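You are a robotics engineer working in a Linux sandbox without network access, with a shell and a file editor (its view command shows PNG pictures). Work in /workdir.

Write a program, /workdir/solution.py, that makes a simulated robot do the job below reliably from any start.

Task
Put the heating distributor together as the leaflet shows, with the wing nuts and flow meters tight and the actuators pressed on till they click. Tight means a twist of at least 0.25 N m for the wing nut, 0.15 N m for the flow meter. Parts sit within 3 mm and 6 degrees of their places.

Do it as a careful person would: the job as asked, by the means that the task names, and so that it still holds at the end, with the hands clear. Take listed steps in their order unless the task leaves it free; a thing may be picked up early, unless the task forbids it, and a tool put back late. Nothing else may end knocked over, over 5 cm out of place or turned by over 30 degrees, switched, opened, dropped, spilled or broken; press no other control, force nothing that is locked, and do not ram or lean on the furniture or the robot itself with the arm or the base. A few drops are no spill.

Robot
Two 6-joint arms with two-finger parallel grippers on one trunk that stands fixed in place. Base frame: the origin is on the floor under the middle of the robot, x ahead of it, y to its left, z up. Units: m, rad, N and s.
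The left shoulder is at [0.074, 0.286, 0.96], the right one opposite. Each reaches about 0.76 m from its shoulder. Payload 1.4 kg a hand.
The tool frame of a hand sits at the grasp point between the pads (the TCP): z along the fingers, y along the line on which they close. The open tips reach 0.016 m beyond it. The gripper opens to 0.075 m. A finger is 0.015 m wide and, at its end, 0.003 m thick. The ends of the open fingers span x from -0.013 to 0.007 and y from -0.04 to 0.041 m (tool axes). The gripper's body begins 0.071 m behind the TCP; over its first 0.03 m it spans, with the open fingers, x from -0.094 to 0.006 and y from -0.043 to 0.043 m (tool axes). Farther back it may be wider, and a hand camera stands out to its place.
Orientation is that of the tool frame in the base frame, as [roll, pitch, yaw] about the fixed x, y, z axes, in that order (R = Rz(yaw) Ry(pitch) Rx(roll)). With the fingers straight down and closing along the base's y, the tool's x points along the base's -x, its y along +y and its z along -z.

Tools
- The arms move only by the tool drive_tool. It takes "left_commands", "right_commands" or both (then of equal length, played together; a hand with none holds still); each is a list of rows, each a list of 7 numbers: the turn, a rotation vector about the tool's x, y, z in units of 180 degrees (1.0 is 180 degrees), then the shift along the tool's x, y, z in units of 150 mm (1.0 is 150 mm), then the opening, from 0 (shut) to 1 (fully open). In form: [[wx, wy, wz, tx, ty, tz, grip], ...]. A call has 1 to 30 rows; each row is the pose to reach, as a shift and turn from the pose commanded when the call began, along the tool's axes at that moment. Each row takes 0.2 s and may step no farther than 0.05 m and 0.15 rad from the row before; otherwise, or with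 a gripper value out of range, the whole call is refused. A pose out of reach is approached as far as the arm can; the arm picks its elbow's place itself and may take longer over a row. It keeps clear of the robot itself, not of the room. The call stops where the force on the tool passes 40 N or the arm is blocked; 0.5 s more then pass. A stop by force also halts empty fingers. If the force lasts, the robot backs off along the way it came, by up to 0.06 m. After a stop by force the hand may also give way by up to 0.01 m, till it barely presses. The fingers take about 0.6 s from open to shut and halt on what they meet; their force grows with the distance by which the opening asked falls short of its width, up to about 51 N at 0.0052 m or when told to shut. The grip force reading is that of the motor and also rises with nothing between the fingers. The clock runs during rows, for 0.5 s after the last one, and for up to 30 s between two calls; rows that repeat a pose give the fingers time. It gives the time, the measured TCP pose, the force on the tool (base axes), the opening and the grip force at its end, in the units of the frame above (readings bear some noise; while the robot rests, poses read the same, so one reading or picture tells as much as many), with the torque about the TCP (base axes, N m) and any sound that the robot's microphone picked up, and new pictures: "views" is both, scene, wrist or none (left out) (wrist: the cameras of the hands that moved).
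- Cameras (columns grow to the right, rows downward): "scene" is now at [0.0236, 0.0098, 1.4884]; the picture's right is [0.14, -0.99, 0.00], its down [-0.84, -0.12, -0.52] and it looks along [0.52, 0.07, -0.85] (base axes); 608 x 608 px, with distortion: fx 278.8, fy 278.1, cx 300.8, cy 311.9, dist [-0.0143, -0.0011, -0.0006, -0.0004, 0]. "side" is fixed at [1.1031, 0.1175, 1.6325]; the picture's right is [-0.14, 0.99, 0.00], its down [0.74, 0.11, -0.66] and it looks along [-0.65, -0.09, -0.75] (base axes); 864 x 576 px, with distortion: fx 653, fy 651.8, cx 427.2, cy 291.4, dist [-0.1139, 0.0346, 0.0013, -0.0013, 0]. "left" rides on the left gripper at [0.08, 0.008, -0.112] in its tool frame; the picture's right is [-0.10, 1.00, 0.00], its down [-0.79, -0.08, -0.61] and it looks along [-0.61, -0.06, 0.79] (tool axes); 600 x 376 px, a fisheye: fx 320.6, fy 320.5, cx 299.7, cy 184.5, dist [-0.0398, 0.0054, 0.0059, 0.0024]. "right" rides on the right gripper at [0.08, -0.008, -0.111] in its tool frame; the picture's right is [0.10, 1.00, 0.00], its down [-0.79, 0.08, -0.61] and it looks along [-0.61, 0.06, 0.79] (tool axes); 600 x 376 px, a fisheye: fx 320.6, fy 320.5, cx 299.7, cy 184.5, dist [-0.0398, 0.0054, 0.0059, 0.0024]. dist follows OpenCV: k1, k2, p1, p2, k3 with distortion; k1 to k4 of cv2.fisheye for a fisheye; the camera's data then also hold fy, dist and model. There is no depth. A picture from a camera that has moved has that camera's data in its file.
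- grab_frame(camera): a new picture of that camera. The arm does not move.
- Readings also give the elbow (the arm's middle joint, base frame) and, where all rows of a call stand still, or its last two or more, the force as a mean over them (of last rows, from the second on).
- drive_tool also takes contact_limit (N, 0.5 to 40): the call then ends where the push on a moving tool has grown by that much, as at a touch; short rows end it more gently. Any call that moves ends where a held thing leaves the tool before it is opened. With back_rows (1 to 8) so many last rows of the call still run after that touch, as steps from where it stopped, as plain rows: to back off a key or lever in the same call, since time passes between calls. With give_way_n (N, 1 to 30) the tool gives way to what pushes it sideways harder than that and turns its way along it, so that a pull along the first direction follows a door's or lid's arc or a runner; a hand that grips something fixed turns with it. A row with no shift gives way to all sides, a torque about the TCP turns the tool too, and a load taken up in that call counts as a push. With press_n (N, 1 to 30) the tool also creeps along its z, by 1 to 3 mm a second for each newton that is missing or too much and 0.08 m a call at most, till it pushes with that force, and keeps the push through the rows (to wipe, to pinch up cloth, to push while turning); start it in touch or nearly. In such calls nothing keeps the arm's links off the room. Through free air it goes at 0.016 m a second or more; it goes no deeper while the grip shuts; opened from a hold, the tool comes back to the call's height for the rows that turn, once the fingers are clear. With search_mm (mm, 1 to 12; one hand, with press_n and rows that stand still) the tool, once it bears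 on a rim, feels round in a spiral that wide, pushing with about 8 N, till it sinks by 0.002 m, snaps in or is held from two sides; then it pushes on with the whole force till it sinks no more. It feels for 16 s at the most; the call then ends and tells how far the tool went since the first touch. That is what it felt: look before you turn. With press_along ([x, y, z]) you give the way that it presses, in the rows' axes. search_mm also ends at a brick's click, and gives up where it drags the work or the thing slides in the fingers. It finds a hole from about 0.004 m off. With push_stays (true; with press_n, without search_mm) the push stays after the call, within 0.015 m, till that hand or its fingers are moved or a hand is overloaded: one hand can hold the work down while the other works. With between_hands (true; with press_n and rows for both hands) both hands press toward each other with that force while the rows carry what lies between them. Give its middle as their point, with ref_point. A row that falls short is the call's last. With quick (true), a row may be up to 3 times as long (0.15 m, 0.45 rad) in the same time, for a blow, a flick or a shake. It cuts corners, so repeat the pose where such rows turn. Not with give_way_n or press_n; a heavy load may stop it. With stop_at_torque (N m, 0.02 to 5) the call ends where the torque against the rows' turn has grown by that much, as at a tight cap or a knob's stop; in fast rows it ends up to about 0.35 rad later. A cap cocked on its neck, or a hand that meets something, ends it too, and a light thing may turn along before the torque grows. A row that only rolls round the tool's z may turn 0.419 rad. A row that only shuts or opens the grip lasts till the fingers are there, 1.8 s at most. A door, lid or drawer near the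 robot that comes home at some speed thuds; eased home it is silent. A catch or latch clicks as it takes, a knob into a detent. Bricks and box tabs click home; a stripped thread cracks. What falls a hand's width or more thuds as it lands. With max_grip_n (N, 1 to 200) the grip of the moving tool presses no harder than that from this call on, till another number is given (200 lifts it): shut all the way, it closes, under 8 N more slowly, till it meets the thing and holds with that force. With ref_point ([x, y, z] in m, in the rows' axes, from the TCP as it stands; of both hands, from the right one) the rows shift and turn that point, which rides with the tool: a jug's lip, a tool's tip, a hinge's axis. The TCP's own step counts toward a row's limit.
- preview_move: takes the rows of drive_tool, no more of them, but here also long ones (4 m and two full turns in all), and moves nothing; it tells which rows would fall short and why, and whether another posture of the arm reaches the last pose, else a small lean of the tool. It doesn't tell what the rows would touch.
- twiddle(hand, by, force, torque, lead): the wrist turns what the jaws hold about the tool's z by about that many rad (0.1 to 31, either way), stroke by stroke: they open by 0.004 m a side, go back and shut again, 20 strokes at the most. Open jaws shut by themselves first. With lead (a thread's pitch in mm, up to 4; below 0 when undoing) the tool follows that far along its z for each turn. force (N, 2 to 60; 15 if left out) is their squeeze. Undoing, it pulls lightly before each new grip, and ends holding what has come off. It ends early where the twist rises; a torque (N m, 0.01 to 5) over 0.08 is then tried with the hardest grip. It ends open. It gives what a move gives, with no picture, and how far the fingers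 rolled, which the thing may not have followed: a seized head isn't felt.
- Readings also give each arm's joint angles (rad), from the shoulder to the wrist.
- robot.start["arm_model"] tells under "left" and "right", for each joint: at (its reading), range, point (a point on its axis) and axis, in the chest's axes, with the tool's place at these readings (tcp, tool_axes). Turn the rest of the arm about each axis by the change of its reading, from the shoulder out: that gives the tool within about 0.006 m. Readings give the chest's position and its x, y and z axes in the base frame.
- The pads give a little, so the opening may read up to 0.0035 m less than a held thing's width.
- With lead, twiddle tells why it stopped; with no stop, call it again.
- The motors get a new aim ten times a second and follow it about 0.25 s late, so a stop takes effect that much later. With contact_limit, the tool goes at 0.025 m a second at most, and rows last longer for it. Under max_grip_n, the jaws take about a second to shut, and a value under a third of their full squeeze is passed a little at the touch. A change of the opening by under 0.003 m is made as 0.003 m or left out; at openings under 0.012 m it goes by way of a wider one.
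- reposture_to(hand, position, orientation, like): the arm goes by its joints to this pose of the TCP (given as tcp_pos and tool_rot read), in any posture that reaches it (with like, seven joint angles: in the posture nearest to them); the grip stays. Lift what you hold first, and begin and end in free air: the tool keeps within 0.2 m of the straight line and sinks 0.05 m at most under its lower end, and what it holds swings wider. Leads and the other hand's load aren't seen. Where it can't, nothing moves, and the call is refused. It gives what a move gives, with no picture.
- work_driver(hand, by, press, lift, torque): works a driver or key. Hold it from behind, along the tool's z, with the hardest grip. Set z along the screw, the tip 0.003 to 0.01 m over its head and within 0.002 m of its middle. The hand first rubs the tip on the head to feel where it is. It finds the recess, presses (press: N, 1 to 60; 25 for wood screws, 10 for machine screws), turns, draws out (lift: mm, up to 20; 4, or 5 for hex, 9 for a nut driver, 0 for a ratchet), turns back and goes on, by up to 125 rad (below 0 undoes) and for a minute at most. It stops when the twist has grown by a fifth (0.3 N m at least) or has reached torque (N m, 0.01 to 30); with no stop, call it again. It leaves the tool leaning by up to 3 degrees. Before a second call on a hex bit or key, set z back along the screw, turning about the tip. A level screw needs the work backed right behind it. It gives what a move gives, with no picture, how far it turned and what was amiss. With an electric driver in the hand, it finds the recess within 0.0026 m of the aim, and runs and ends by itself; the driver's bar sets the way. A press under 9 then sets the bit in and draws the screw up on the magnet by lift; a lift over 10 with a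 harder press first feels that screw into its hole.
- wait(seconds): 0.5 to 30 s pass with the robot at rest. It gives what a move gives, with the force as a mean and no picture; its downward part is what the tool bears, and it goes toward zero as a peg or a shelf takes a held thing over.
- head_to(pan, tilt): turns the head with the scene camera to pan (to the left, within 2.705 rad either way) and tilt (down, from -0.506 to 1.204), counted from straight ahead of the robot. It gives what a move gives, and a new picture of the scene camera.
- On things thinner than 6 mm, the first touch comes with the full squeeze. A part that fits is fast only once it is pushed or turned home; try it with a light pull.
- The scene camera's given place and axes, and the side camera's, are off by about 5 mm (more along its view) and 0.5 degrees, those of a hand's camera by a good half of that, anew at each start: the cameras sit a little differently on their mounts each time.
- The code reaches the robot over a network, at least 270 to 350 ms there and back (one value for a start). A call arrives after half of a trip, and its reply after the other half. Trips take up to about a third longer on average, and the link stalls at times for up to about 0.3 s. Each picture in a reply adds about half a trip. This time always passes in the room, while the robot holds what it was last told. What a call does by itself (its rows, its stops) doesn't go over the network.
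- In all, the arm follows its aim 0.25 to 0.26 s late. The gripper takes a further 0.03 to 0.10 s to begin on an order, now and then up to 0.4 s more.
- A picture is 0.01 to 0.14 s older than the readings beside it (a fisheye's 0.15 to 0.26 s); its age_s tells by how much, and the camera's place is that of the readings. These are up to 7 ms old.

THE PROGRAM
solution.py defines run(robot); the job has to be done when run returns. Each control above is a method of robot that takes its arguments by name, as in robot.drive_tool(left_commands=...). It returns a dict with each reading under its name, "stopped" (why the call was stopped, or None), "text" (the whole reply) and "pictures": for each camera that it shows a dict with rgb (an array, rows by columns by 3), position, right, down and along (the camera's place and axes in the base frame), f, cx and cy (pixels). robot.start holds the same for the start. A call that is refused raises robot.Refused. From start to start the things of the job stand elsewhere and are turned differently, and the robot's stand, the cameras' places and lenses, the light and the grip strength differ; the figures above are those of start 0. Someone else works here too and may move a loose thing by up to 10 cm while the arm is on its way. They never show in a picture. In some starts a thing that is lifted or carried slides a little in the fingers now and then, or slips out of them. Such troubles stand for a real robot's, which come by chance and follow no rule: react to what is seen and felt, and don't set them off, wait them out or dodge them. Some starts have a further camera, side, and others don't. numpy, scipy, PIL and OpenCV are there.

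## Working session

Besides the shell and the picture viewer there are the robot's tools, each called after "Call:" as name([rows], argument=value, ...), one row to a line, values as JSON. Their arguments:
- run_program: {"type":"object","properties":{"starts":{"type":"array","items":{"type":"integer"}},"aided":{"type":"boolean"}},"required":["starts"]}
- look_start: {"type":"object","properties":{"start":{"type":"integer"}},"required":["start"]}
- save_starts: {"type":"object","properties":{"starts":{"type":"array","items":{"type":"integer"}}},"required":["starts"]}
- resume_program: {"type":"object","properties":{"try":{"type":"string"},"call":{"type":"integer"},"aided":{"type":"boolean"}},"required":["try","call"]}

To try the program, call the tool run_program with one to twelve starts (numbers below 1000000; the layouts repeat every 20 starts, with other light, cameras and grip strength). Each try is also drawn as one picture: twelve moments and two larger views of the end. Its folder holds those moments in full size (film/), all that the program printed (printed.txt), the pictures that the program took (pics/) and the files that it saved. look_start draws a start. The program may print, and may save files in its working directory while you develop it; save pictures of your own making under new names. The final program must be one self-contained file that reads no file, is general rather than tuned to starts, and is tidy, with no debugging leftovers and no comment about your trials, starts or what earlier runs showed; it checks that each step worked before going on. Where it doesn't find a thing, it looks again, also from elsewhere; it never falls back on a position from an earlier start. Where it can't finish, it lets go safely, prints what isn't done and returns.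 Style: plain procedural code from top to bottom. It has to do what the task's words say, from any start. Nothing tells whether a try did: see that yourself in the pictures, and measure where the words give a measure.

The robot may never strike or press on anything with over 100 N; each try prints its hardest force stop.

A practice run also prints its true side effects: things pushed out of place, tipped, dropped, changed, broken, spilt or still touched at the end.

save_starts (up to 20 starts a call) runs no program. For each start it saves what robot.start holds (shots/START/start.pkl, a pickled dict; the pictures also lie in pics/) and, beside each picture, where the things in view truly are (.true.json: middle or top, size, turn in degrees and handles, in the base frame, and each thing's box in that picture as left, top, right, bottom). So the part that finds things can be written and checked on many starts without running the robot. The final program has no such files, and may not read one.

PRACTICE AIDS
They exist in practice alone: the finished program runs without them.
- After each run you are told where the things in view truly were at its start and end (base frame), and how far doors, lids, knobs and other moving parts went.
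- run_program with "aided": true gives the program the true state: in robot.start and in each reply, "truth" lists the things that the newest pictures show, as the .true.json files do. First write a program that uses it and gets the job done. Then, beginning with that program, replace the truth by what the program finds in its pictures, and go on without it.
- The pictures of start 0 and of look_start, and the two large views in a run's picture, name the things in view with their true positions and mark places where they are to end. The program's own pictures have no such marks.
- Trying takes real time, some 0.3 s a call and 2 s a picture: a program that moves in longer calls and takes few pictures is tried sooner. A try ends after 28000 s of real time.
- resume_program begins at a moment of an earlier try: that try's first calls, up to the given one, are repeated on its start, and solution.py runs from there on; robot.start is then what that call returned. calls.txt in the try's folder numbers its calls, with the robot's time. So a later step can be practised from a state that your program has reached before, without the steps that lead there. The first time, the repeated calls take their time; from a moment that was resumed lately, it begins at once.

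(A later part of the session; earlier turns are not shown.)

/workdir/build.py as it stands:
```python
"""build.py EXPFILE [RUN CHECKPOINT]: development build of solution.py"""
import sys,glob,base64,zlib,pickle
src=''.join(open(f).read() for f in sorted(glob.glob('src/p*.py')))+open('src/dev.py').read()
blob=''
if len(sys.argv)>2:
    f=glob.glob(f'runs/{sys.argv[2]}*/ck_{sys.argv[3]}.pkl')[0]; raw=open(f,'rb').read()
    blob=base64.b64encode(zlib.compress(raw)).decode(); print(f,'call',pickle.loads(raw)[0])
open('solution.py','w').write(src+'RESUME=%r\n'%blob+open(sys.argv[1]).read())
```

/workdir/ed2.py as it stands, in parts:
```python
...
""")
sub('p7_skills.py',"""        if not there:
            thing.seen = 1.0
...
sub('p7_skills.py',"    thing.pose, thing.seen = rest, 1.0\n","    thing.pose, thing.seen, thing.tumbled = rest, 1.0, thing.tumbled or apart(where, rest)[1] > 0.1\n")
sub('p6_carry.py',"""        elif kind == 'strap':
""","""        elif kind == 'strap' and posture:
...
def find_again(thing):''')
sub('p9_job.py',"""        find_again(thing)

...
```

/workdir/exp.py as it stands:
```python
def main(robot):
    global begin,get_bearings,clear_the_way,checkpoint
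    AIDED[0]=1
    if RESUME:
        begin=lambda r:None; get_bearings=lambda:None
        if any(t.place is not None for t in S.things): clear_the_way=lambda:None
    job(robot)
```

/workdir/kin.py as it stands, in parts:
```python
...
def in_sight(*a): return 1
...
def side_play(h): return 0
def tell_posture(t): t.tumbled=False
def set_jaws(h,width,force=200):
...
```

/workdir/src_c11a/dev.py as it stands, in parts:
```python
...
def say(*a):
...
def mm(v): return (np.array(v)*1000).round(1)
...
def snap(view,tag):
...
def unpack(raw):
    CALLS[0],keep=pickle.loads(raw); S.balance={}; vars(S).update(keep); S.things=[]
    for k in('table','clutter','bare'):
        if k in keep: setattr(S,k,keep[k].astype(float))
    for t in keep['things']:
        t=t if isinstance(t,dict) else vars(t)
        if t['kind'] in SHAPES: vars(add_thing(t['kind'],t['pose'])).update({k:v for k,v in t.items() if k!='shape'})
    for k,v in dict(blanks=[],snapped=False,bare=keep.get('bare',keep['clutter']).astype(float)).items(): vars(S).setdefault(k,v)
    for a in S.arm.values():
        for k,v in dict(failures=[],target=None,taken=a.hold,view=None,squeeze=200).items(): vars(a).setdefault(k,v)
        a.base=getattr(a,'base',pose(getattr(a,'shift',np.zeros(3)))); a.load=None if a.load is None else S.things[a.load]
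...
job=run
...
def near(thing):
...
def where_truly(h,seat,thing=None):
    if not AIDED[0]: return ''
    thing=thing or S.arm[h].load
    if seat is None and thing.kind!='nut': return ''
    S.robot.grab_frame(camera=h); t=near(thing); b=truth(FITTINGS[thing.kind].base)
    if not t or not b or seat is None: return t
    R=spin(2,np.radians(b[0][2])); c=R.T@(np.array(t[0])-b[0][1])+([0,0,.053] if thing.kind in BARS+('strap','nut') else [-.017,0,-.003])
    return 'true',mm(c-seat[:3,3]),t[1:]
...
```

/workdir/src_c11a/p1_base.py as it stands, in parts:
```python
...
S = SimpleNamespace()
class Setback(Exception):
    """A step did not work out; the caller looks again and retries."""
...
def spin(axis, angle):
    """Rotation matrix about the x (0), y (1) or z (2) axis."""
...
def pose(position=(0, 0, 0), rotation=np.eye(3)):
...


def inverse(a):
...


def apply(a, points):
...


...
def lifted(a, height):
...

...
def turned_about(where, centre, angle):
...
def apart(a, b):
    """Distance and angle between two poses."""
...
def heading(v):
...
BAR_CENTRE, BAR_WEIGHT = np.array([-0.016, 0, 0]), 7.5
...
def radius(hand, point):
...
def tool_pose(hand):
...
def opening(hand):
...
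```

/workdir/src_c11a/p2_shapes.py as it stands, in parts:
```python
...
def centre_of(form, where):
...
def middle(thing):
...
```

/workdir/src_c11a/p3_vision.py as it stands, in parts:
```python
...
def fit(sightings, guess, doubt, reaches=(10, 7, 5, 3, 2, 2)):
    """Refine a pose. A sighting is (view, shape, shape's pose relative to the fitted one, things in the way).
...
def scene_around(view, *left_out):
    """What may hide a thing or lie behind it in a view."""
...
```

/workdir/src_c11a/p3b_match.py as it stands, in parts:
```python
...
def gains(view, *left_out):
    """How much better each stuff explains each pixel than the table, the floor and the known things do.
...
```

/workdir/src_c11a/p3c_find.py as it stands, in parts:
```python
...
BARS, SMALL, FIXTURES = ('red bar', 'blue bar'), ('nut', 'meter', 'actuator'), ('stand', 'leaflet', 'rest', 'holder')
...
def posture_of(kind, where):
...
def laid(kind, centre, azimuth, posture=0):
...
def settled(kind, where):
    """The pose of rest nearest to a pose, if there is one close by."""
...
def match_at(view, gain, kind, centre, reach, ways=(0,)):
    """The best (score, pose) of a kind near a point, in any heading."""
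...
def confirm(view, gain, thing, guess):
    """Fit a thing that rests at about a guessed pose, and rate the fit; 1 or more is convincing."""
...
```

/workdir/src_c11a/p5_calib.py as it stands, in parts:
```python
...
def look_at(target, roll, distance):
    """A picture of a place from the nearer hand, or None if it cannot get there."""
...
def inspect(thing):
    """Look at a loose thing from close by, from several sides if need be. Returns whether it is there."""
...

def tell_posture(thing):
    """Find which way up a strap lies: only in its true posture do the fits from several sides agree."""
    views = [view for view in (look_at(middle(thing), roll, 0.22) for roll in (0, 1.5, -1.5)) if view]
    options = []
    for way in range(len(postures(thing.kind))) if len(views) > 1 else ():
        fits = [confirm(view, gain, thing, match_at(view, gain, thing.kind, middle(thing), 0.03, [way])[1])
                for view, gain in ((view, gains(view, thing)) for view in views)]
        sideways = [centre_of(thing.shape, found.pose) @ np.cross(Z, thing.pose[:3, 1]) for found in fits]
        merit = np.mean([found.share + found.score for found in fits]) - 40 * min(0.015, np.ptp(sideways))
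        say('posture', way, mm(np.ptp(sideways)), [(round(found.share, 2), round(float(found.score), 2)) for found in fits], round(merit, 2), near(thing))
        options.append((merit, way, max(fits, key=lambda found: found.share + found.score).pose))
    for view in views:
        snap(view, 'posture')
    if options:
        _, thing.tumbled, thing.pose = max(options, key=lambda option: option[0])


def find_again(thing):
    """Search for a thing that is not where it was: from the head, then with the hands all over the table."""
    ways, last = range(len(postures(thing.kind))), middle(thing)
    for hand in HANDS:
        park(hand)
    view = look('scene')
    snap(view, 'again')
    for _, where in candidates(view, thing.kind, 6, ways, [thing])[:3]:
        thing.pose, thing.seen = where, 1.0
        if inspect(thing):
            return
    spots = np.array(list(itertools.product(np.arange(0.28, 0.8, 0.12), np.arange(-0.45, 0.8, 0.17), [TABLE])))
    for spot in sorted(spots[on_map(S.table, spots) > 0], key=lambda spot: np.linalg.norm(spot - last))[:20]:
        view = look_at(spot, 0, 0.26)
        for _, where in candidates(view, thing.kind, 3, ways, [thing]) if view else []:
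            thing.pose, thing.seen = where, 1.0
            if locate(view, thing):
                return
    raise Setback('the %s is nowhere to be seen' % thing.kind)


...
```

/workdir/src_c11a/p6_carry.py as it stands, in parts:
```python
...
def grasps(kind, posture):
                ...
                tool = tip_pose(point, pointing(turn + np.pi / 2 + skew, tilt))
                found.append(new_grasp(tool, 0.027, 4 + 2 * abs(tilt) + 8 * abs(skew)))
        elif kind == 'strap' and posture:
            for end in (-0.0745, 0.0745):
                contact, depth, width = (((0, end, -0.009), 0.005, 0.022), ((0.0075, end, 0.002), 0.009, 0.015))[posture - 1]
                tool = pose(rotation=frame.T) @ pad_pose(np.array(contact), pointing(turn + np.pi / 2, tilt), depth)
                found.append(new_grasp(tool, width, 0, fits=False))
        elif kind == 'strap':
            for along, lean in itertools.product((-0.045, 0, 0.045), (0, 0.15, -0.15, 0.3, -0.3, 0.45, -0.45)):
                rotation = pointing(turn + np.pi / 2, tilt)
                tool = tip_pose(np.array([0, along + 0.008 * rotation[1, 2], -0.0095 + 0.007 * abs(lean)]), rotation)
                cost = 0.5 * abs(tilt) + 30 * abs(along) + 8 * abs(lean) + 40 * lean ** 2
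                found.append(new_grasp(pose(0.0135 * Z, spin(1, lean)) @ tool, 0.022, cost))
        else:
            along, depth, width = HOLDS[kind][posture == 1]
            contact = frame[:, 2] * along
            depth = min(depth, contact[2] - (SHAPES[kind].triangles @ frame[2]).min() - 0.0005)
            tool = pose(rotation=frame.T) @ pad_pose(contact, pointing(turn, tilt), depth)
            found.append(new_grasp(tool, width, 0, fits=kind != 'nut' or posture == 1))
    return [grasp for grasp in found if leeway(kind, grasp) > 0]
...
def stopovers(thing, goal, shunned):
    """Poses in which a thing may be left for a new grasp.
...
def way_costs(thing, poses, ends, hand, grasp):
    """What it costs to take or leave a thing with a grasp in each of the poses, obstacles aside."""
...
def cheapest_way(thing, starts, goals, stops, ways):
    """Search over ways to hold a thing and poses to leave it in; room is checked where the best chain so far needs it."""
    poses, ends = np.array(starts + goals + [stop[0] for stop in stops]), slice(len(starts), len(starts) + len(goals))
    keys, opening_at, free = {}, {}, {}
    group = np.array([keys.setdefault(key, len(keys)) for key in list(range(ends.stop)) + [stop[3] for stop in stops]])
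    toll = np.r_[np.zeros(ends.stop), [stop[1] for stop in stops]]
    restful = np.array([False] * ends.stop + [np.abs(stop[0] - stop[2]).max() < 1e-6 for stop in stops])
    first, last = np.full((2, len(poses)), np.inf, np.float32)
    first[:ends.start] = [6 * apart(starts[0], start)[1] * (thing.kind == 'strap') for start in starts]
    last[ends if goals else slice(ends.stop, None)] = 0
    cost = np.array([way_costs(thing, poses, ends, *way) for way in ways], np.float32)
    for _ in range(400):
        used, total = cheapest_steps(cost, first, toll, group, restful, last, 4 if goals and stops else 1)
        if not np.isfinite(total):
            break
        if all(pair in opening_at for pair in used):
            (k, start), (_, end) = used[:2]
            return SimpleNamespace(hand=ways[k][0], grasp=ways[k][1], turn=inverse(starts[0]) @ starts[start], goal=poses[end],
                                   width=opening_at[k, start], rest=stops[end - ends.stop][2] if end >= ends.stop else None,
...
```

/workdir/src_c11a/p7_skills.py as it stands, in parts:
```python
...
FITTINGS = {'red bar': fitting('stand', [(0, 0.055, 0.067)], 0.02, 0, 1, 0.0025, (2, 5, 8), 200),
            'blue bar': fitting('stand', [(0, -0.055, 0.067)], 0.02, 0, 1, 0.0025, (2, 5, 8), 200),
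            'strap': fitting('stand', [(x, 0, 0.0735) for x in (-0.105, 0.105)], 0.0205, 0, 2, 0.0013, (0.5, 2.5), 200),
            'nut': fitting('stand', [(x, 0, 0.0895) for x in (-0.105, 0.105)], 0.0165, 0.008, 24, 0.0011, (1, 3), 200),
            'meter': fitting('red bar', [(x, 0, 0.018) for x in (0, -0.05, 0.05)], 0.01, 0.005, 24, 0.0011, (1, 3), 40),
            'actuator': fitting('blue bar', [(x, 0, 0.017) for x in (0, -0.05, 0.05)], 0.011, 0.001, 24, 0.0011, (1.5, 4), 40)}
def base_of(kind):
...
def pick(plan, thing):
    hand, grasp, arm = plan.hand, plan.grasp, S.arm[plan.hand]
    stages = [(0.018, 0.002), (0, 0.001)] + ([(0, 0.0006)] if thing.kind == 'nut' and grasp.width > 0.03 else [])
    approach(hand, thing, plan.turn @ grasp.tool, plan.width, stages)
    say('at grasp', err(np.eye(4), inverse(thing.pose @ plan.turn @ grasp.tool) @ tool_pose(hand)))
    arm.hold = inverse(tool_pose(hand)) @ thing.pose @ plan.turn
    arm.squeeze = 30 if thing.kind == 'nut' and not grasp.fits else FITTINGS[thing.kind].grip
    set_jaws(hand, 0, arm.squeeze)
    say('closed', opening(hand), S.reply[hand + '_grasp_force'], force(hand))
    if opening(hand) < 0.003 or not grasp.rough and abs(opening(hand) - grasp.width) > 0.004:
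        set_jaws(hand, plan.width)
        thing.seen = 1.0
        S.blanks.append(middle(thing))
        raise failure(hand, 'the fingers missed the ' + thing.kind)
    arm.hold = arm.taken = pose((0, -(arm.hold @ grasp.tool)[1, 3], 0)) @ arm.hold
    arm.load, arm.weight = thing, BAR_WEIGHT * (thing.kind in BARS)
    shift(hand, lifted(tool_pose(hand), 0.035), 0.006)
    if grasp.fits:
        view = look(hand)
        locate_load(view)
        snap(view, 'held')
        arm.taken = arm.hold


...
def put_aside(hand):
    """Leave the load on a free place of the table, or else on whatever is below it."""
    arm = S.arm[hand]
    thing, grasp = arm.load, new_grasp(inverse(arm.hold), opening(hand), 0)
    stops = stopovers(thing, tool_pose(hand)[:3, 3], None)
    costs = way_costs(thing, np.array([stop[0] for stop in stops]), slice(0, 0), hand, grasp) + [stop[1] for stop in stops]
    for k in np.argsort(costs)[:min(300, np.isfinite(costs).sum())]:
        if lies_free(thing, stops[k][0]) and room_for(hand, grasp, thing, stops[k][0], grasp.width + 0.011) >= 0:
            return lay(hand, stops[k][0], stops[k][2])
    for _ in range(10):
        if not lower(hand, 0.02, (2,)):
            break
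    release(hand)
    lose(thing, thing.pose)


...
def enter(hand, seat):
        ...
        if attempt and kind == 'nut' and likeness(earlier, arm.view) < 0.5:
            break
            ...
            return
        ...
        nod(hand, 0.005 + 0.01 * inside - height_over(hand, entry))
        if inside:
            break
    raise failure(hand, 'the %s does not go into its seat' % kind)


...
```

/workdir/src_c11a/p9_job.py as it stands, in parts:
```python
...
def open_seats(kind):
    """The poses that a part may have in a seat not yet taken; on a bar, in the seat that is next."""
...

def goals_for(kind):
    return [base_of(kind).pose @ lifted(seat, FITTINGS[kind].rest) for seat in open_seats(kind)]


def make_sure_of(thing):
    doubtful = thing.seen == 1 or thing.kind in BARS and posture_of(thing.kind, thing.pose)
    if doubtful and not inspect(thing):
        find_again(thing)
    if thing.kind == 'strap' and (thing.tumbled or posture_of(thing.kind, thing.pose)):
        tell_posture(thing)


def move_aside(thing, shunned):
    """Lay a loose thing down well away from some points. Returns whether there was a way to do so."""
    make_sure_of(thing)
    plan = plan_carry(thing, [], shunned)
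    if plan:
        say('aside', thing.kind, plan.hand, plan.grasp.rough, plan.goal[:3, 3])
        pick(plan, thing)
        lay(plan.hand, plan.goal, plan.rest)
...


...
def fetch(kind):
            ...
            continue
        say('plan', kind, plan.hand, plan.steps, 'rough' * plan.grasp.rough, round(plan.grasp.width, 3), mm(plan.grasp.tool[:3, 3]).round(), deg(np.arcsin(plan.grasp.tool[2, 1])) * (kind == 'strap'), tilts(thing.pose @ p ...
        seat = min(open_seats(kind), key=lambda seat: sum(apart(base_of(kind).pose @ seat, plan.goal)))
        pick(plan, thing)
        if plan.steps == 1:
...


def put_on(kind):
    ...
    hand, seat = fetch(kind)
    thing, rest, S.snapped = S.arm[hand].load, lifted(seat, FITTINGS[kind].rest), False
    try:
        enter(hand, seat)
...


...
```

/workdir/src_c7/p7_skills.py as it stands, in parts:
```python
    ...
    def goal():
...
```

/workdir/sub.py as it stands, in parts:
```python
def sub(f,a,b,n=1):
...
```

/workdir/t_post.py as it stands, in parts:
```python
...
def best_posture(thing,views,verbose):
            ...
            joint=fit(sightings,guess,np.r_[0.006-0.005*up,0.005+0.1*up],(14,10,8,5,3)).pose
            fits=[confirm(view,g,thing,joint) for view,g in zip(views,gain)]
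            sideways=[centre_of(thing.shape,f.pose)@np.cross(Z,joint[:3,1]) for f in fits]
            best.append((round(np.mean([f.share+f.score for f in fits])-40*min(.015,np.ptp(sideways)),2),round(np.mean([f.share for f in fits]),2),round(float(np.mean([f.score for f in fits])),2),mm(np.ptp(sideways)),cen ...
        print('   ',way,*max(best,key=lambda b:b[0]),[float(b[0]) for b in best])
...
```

```bash
cd /workdir && python3 - <<'E'
s=open('t_post.py').read()
s=s.replace("fits=[confirm(view,g,thing,joint) for","dz=centre_of(thing.shape,joint)[2]-centre_of(thing.shape,laid('strap',joint[:3,3],0,way))[2]; joint=settled('strap',joint)\n            fits=[confirm(view,g,thing,joint) for")
s=s.replace("mm(np.ptp(sideways)),","mm(np.ptp(sideways)),mm(dz),")
open('t_post.py','w').write(s)
E
OMP_NUM_THREADS=1 python3 t_post.py 045_start24 044_start1 044_start3 2>&1 | cut -c1-150 | grep -v 's$'| head -50
```

```text
045_start24 651 [0.604, 0.341, 0.751] 90
    0 0.29 0.27 0.22 4.9 -2.1 [0.617 0.338] [0.29, 0.21, 0.08]
    1 0.23 0.18 0.25 4.8 1.1 [0.622 0.339] [0.23, 0.2, -0.06]
    2 0.94 0.52 0.57 3.7 2.1 [0.604 0.341] [0.94, 0.73, 0.61, 0.72, 0.67, 0.63]
045_start24 674 [0.568, 0.315, 0.751] 90
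    0 0.4 0.27 0.16 0.6 0.5 [0.57  0.316] [0.4, 0.19, 0.19]
    1 0.54 0.37 0.19 0.6 1.2 [0.578 0.318] [0.54, 0.53, 0.51]
    2 0.8 0.5 0.57 6.6 1.9 [0.565 0.316] [0.79, 0.41, 0.63, 0.38, 0.8, 0.61]
044_start1 74 [0.313, -0.132, 0.747] 0
    0 1.66 0.85 0.87 1.6 -1.4 [ 0.314 -0.131] [1.66, 1.66, 1.66]
    1 1.64 0.8 0.85 0.4 9.3 [ 0.314 -0.131] [1.64, 1.63, 1.64]
    2 0.94 0.4 0.55 0.3 -0.4 [ 0.315 -0.131] [0.94, 0.83, 0.93, 0.84, 0.9, 0.83]
044_start1 105 [0.333, -0.181, 0.747] 180
    0 1.42 0.75 0.88 5.2 -1.7 [ 0.332 -0.178] [1.41, 1.41, 1.42]
    1 1.71 0.85 0.89 0.6 0.7 [ 0.334 -0.18 ] [1.7, 1.71, 1.7]
    2 0.85 0.46 0.53 3.3 0.2 [ 0.331 -0.178] [0.85, 0.72, 0.85, 0.71, 0.59, 0.69]
044_start3 68 [0.311, 0.328, 0.747] 0
    0 1.7 0.85 0.89 1.3 0.6 [0.312 0.329] [1.69, 1.7, 1.68]
    1 1.49 0.78 0.84 3.3 -0.4 [0.312 0.329] [1.49, 1.49, 1.49]
    2 0.89 0.55 0.48 3.6 0.9 [0.31  0.332] [0.65, 0.65, 0.89, 0.52, 0.5, 0.72]
044_start3 77 [0.311, 0.328, 0.747] 0
    0 1.66 0.83 0.89 1.6 0.4 [0.312 0.329] [1.66, 1.65, 1.66]
    1 1.44 0.74 0.84 3.6 0.8 [0.313 0.329] [1.44, 1.44, 1.4]
    2 0.91 0.59 0.48 3.9 0.6 [0.311 0.326] [0.91, 0.91, 0.67, 0.73, 0.73, 0.49]
044_start3 86 [0.318, 0.123, 0.747] 0
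    0 1.66 0.85 0.89 1.9 -2.6 [0.319 0.121] [1.66, 1.65, 1.65]
    1 1.44 0.76 0.85 4.2 7.5 [0.319 0.121] [1.44, 1.44, 1.42]
    2 0.89 0.47 0.52 2.4 -2.3 [0.318 0.119] [0.84, 0.71, 0.89, 0.71, 0.86, 0.77]
044_start3 116 [0.356, 0.156, 0.751] 90
    0 0.58 0.43 0.2 1.3 -1.5 [0.359 0.161] [0.54, 0.58, 0.21]
    1 0.58 0.4 0.24 1.5 1.3 [0.359 0.152] [0.58, 0.52, 0.55]
    2 1.03 0.48 0.59 1.1 0.3 [0.358 0.155] [1.01, 0.71, 1.03, 0.86, 0.71, 0.89]
```

```bash
cd /workdir && cat > /tmp/e.py <<'E'
exec(open('sub.py').read())
s=open('src/p5_calib.py').read(); a=s.index('def tell_posture'); b=s.index('def find_again')
s=s[:a]+'''def tell_posture(thing):
    """Find which way up a strap lies: only in its true posture do the pictures from several sides agree.

    Returns whether they agree on any.
    """
    views = [look_at(middle(thing), roll, 0.22) for roll in (0, 1.5, -1.5)]
    seen = [(view, gains(view, thing)) for view in views if view and in_sight(view, thing, thing.pose) > 0.4]
    sightings, options = [(view, thing.shape, np.eye(4), scene_around(view, thing)) for view, _ in seen], []
    for (view, gain), (way, turn) in itertools.product(seen, ((0, 0), (1, 0), (2, 0), (2, np.pi))):
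        snap(view, 'posture') if not way else 0
        guess = match_at(view, gain, 'strap', middle(thing), 0.03, [way])[1]
        guess, up = turned_about(guess, apply(guess, 0.0135 * Z), turn), np.abs(guess[2, :3])
        joint = fit(sightings, guess, np.r_[0.006 - 0.005 * up, 0.005 + 0.1 * up], (14, 10, 8, 5, 3)).pose
        where = laid('strap', centre_of(thing.shape, joint), heading(joint[:3, 1]) - np.pi / 2, way)
        fits = [confirm(*sight, thing, where) for sight in seen]
        sideways = [centre_of(thing.shape, found.pose) @ np.cross(Z, where[:3, 1]) for found in fits]
        discord = np.ptp(sideways) + abs(centre_of(thing.shape, joint)[2] - centre_of(thing.shape, where)[2])
        merit = np.mean([found.share + found.score for found in fits]) - 40 * min(0.015, discord)
        options.append((merit, way, where if way == 2 else max(fits, key=lambda found: found.share + found.score).pose))
    say('posture', [round(float(max([o[0] for o in options if o[1] == k], default=0)), 2) for k in range(3)], len(seen), near(thing))
    merit, way, where = max(options, key=lambda option: option[0], default=(1, thing.tumbled, thing.pose))
    if merit > 0.55:
        thing.tumbled, thing.pose, thing.seen = bool(way), where, 0.2
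    return merit > 0.55


'''+s[b:]
open('src/p5_calib.py','w').write(s)
sub('p9_job.py',"""    if doubtful and not inspect(thing):
        find_again(thing)
    if thing.kind == 'strap' and (thing.tumbled or posture_of(thing.kind, thing.pose)):
        tell_posture(thing)
""","""    if doubtful and not inspect(thing):
        if thing.kind == 'strap' and thing.tumbled and tell_posture(thing) and thing.seen < 1:
            return
        find_again(thing)
    if doubtful and thing.kind == 'strap' and (thing.tumbled or posture_of(thing.kind, thing.pose)) and not tell_posture(thing):
        thing.seen, S.blanks = 1.0, S.blanks + [middle(thing)] * 2
        raise Setback('what was taken for the strap is something else')
""")
sub('p9_job.py',"""    doubtful = thing.seen == 1 or thing.kind in BARS and posture_of(thing.kind, thing.pose)
""","""    doubtful = thing.seen == 1 or thing.kind in BARS + ('strap',) and posture_of(thing.kind, thing.pose)
""")
sub('p9_job.py',"""def goals_for(kind):
    return [base_of(kind).pose @ lifted(seat, FITTINGS[kind].rest) for seat in open_seats(kind)]
""","""def goals_for(kind):
    \"\"\"The poses in which a part may arrive in a seat; a strap also goes over its stud with one edge raised.\"\"\"
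    rolls = [pose(0.0135 * Z, spin(1, roll)) @ pose(-0.0135 * Z) for roll in ((0, 0.11, -0.11, 0.22, -0.22) if kind == 'strap' else (0,))]
    return [base_of(kind).pose @ lifted(seat, FITTINGS[kind].rest) @ roll for seat in open_seats(kind) for roll in rolls]
""")
sub('p9_job.py',"""        seat = min(open_seats(kind), key=lambda seat: sum(apart(base_of(kind).pose @ seat, plan.goal)))
        pick""","""        seat = lifted(inverse(base_of(kind).pose) @ plan.goal, -FITTINGS[kind].rest)
        pick""")
sub('p9_job.py',"""    thing, rest, S.snapped = S.arm[hand].load, lifted(seat, FITTINGS[kind].rest), False
""","""    thing, S.snapped = S.arm[hand].load, False
    rest = lifted(min(open_seats(kind), key=lambda level: sum(apart(level, seat))), FITTINGS[kind].rest)
""")
sub('p6_carry.py',"(0, 0.15, -0.15, 0.3, -0.3, 0.45, -0.45)):","(0, 0.12, -0.12, 0.24, -0.24, 0.36, -0.36)):")
sub('p6_carry.py',"""    last[ends if goals else slice(ends.stop, None)] = 0
""","""    last[ends if goals else slice(ends.stop, None)] = [150 * (1 - goal[2, 2]) for goal in goals] or 0
""")
sub('p7_skills.py',"""    arm.load, arm.weight = thing, BAR_WEIGHT * (thing.kind in BARS)
""","""    arm.load, arm.weight, arm.gripped = thing, BAR_WEIGHT * (thing.kind in BARS), opening(hand)
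""")
sub('p7_skills.py',"""        if inside:
            break
    raise failure""","""        if inside or abs(opening(hand) - arm.gripped) > 0.003:
            break
    raise failure""")
sub('p7_skills.py',"""    stops = stopovers(thing, tool_pose(hand)[:3, 3], None)
    costs = way_costs(thing, np.array([stop[0] for stop in stops]), slice(0, 0), hand, grasp) + [stop[1] for stop in stops]
""","""    stops, thing.tumbled = stopovers(thing, tool_pose(hand)[:3, 3], None), True
    costs = way_costs(thing, np.array([stop[0] for stop in stops]), slice(0, 0), hand, grasp)
    costs += [stop[1] + 12 * max(0.42, radius(hand, stop[0][:3, 3])) for stop in stops]
""")
E
python3 /tmp/e.py; grep -n "squeeze" src/p1_base.py src/p5_calib.py src/dev.py | cut -c1-220; sed -i 's/squeeze=200).items/squeeze=200,gripped=0).items/' src/dev.py; sed -i 's/^def tell_posture(t): t.tumbled=False/def tell_posture(t): t.tumbled=False; return True/' kin.py; grep -n "^def lifted" -A3 src/p1_base.py
```

```text
src/p1_base.py:190:                                      weight=0.0, squeeze=200, view=None, target=None, failures=[])
src/dev.py:52:        for k,v in dict(failures=[],target=None,taken=a.hold,view=None,squeeze=200).items(): vars(a).setdefault(k,v)
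70:def lifted(a, height):
71-    return pose(Z * height) @ a
72-
73-
```

```bash
cd /workdir && cat > /tmp/e.py <<'E'
exec(open('sub.py').read())
s=open('src/p9_job.py').read(); a=s.index('def make_sure_of'); b=s.index('def move_aside')
s=s[:a]+'''def make_sure_of(thing):
    """Look again at a thing that may have moved; of a strap that may have turned over, tell which way up it lies."""
    def unsure():
        return thing.kind == 'strap' and (thing.tumbled or posture_of(thing.kind, thing.pose))

    if (thing.seen == 1 or thing.kind in BARS and posture_of(thing.kind, thing.pose)) and not inspect(thing):
        if unsure() and tell_posture(thing):
            return
        find_again(thing)
    if unsure() and not tell_posture(thing):
        thing.seen, S.blanks = 1.0, S.blanks + [middle(thing)] * 2
        raise Setback('what was taken for the strap is something else')


'''+s[b:]
open('src/p9_job.py','w').write(s)
sub('p5_calib.py',"default=(1, thing.tumbled, thing.pose))","default=(0, 0, None))")
sub('p6_carry.py',"8 * abs(lean) + 40 * lean ** 2","8 * abs(lean) + 180 * abs(lean) ** 3")
sub('p6_carry.py',"[150 * (1 - goal[2, 2])","[250 * (1 - goal[2, 2])")
sub('p1_base.py',"weight=0.0, squeeze=200,","weight=0.0, squeeze=200, gripped=0.0,")
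E
python3 /tmp/e.py; sed -i "s/deg(np.arcsin(plan.grasp.tool\[2, 1\])) \* (kind == 'strap'),/deg([np.arcsin(plan.grasp.tool[2, 1]), np.arccos(min(1, plan.goal[2, 2]))]) if kind == 'strap' else '',/" src/p9_job.py;  ./kin.sh 150 40; grep 'plan strap' t1.txt t2.txt | grep -v '\[ *-*0\. *-*0\. *\]' | cut -c1-150
```

```text
layout 0 {}
  [0 2s] aside strap left False [0.37 0.22 0.74]
  end 847 calls 37 s
layout 2 {}
  [0 2s] aside actuator left False [ 0.3738 -0.1     0.7601]
  [19 3s] aside nut right True [ 0.5747 -0.0692  0.7483]
  end 880 calls 42 s
layout 4 {}
  [0 4s] aside meter right True [ 0.594  -0.2323  0.7531]
  [15 5s] aside meter left True [0.5823 0.324  0.7531]
  end 831 calls 40 s
layout 6 {'holder': 0}
  [0 4s] aside meter left True [0.368  0.02   0.7531]
  end 818 calls 38 s
layout 8 {}
  [0 2s] aside strap left False [0.43 0.18 0.74]
  [16 3s] aside actuator right False [ 0.4731 -0.4427  0.7601]
  [33 4s] aside meter right True [ 0.522  -0.34    0.7531]
   WHY actuator start [ 0.8  -0.35] r0.74 0 0 []
  [784 34s] drag actuator right 72/76 3 [-57.6  15.4   0. ]
  end 840 calls 36 s
layout 10 {}
  [0 1s] aside meter left False [ 0.324  -0.1677  0.7531]
  [19 3s] aside actuator left True [ 0.5427 -0.0731  0.7601]
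  end 831 calls 37 s
layout 12 {}
  [0 1s] aside nut left False [0.34   0.2894 0.7483]
  [16 1s] aside actuator left False [0.3137 0.38   0.7601]
  end 836 calls 43 s
layout 14 {'holder': 0}
  [0 2s] aside meter left False [ 0.398  -0.1     0.7531]
  end 854 calls 37 s
layout 16 {}
  [0 2s] aside meter left False [0.458  0.22   0.7531]
   WHY nut start [ 0.76 -0.22] r0.71 2 0 [('-23.1', 'actuator', 'right', '60/98', 0.041), ('-23.9', 'actuator', 'right', '55/93', 0.041)]
  [259 10s] drag nut right 54/62 3 [-52. -30.   0.]
  end 854 calls 30 s
layout 18 {'holder': 0}
  end 821 calls 30 s
layout 1 {'holder': 0}
t1.txt:  [88 11s] plan strap left 1  0.022 [ 2.  4. 22.] [13.8 12.6] 20/54 -> 30/57 [0.6699 0.156  0.8138] 18.5
t1.txt:  [105 7s] plan strap right 1  0.022 [-1.  2. 22.] [-6.9  0. ] 26/63 -> 26/63 [ 0.5628 -0.1146  0.8135] 7.9
t1.txt:  [87 5s] plan strap left 1  0.022 [-1.  4. 22.] [-6.9  0. ] 16/53 -> 16/53 [0.389  0.1372 0.8135] 5.5
t1.txt:  [105 6s] plan strap left 1  0.022 [-1.  5. 21.] [-6.9  6.3] 8/43 -> 14/44 [0.6005 0.1409 0.8136] 8.4
t2.txt:  [104 8s] plan strap left 1  0.022 [ 1.  2. 20.] [-6.9  0. ] 50/88 -> 50/88 [0.637  0.0029 0.8135] 9.8
t2.txt:  [86 7s] plan strap left 1  0.022 [-1. -3. 22.] [6.9 0. ] 21/58 -> 21/58 [0.54   0.165  0.8135] 5.9
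t2.txt:  [90 5s] plan strap left 1  0.022 [-1. -2. 22.] [6.9 0. ] 26/63 -> 26/63 [0.6247 0.2554 0.8135] 7.4
```

```bash
cd /workdir && grep -c '  end' t1.txt t2.txt; grep -E 'QUIT|EXC|SETBACK|HIT|Stopped|Not done' t1.txt t2.txt | head; cat > exp_u.py <<'E'
def main(robot):
    job(robot)
E
python3 build.py exp_u.py; cp -r src src_c11b
```

```text
t1.txt:10
t2.txt:10
```

```bash
cd /workdir && sed -i "s/    if seat is None and thing.kind!='nut': return ''/    if seat is None: return ''/" src/dev.py && python3 build.py exp.py
```

```text
(no output)
```

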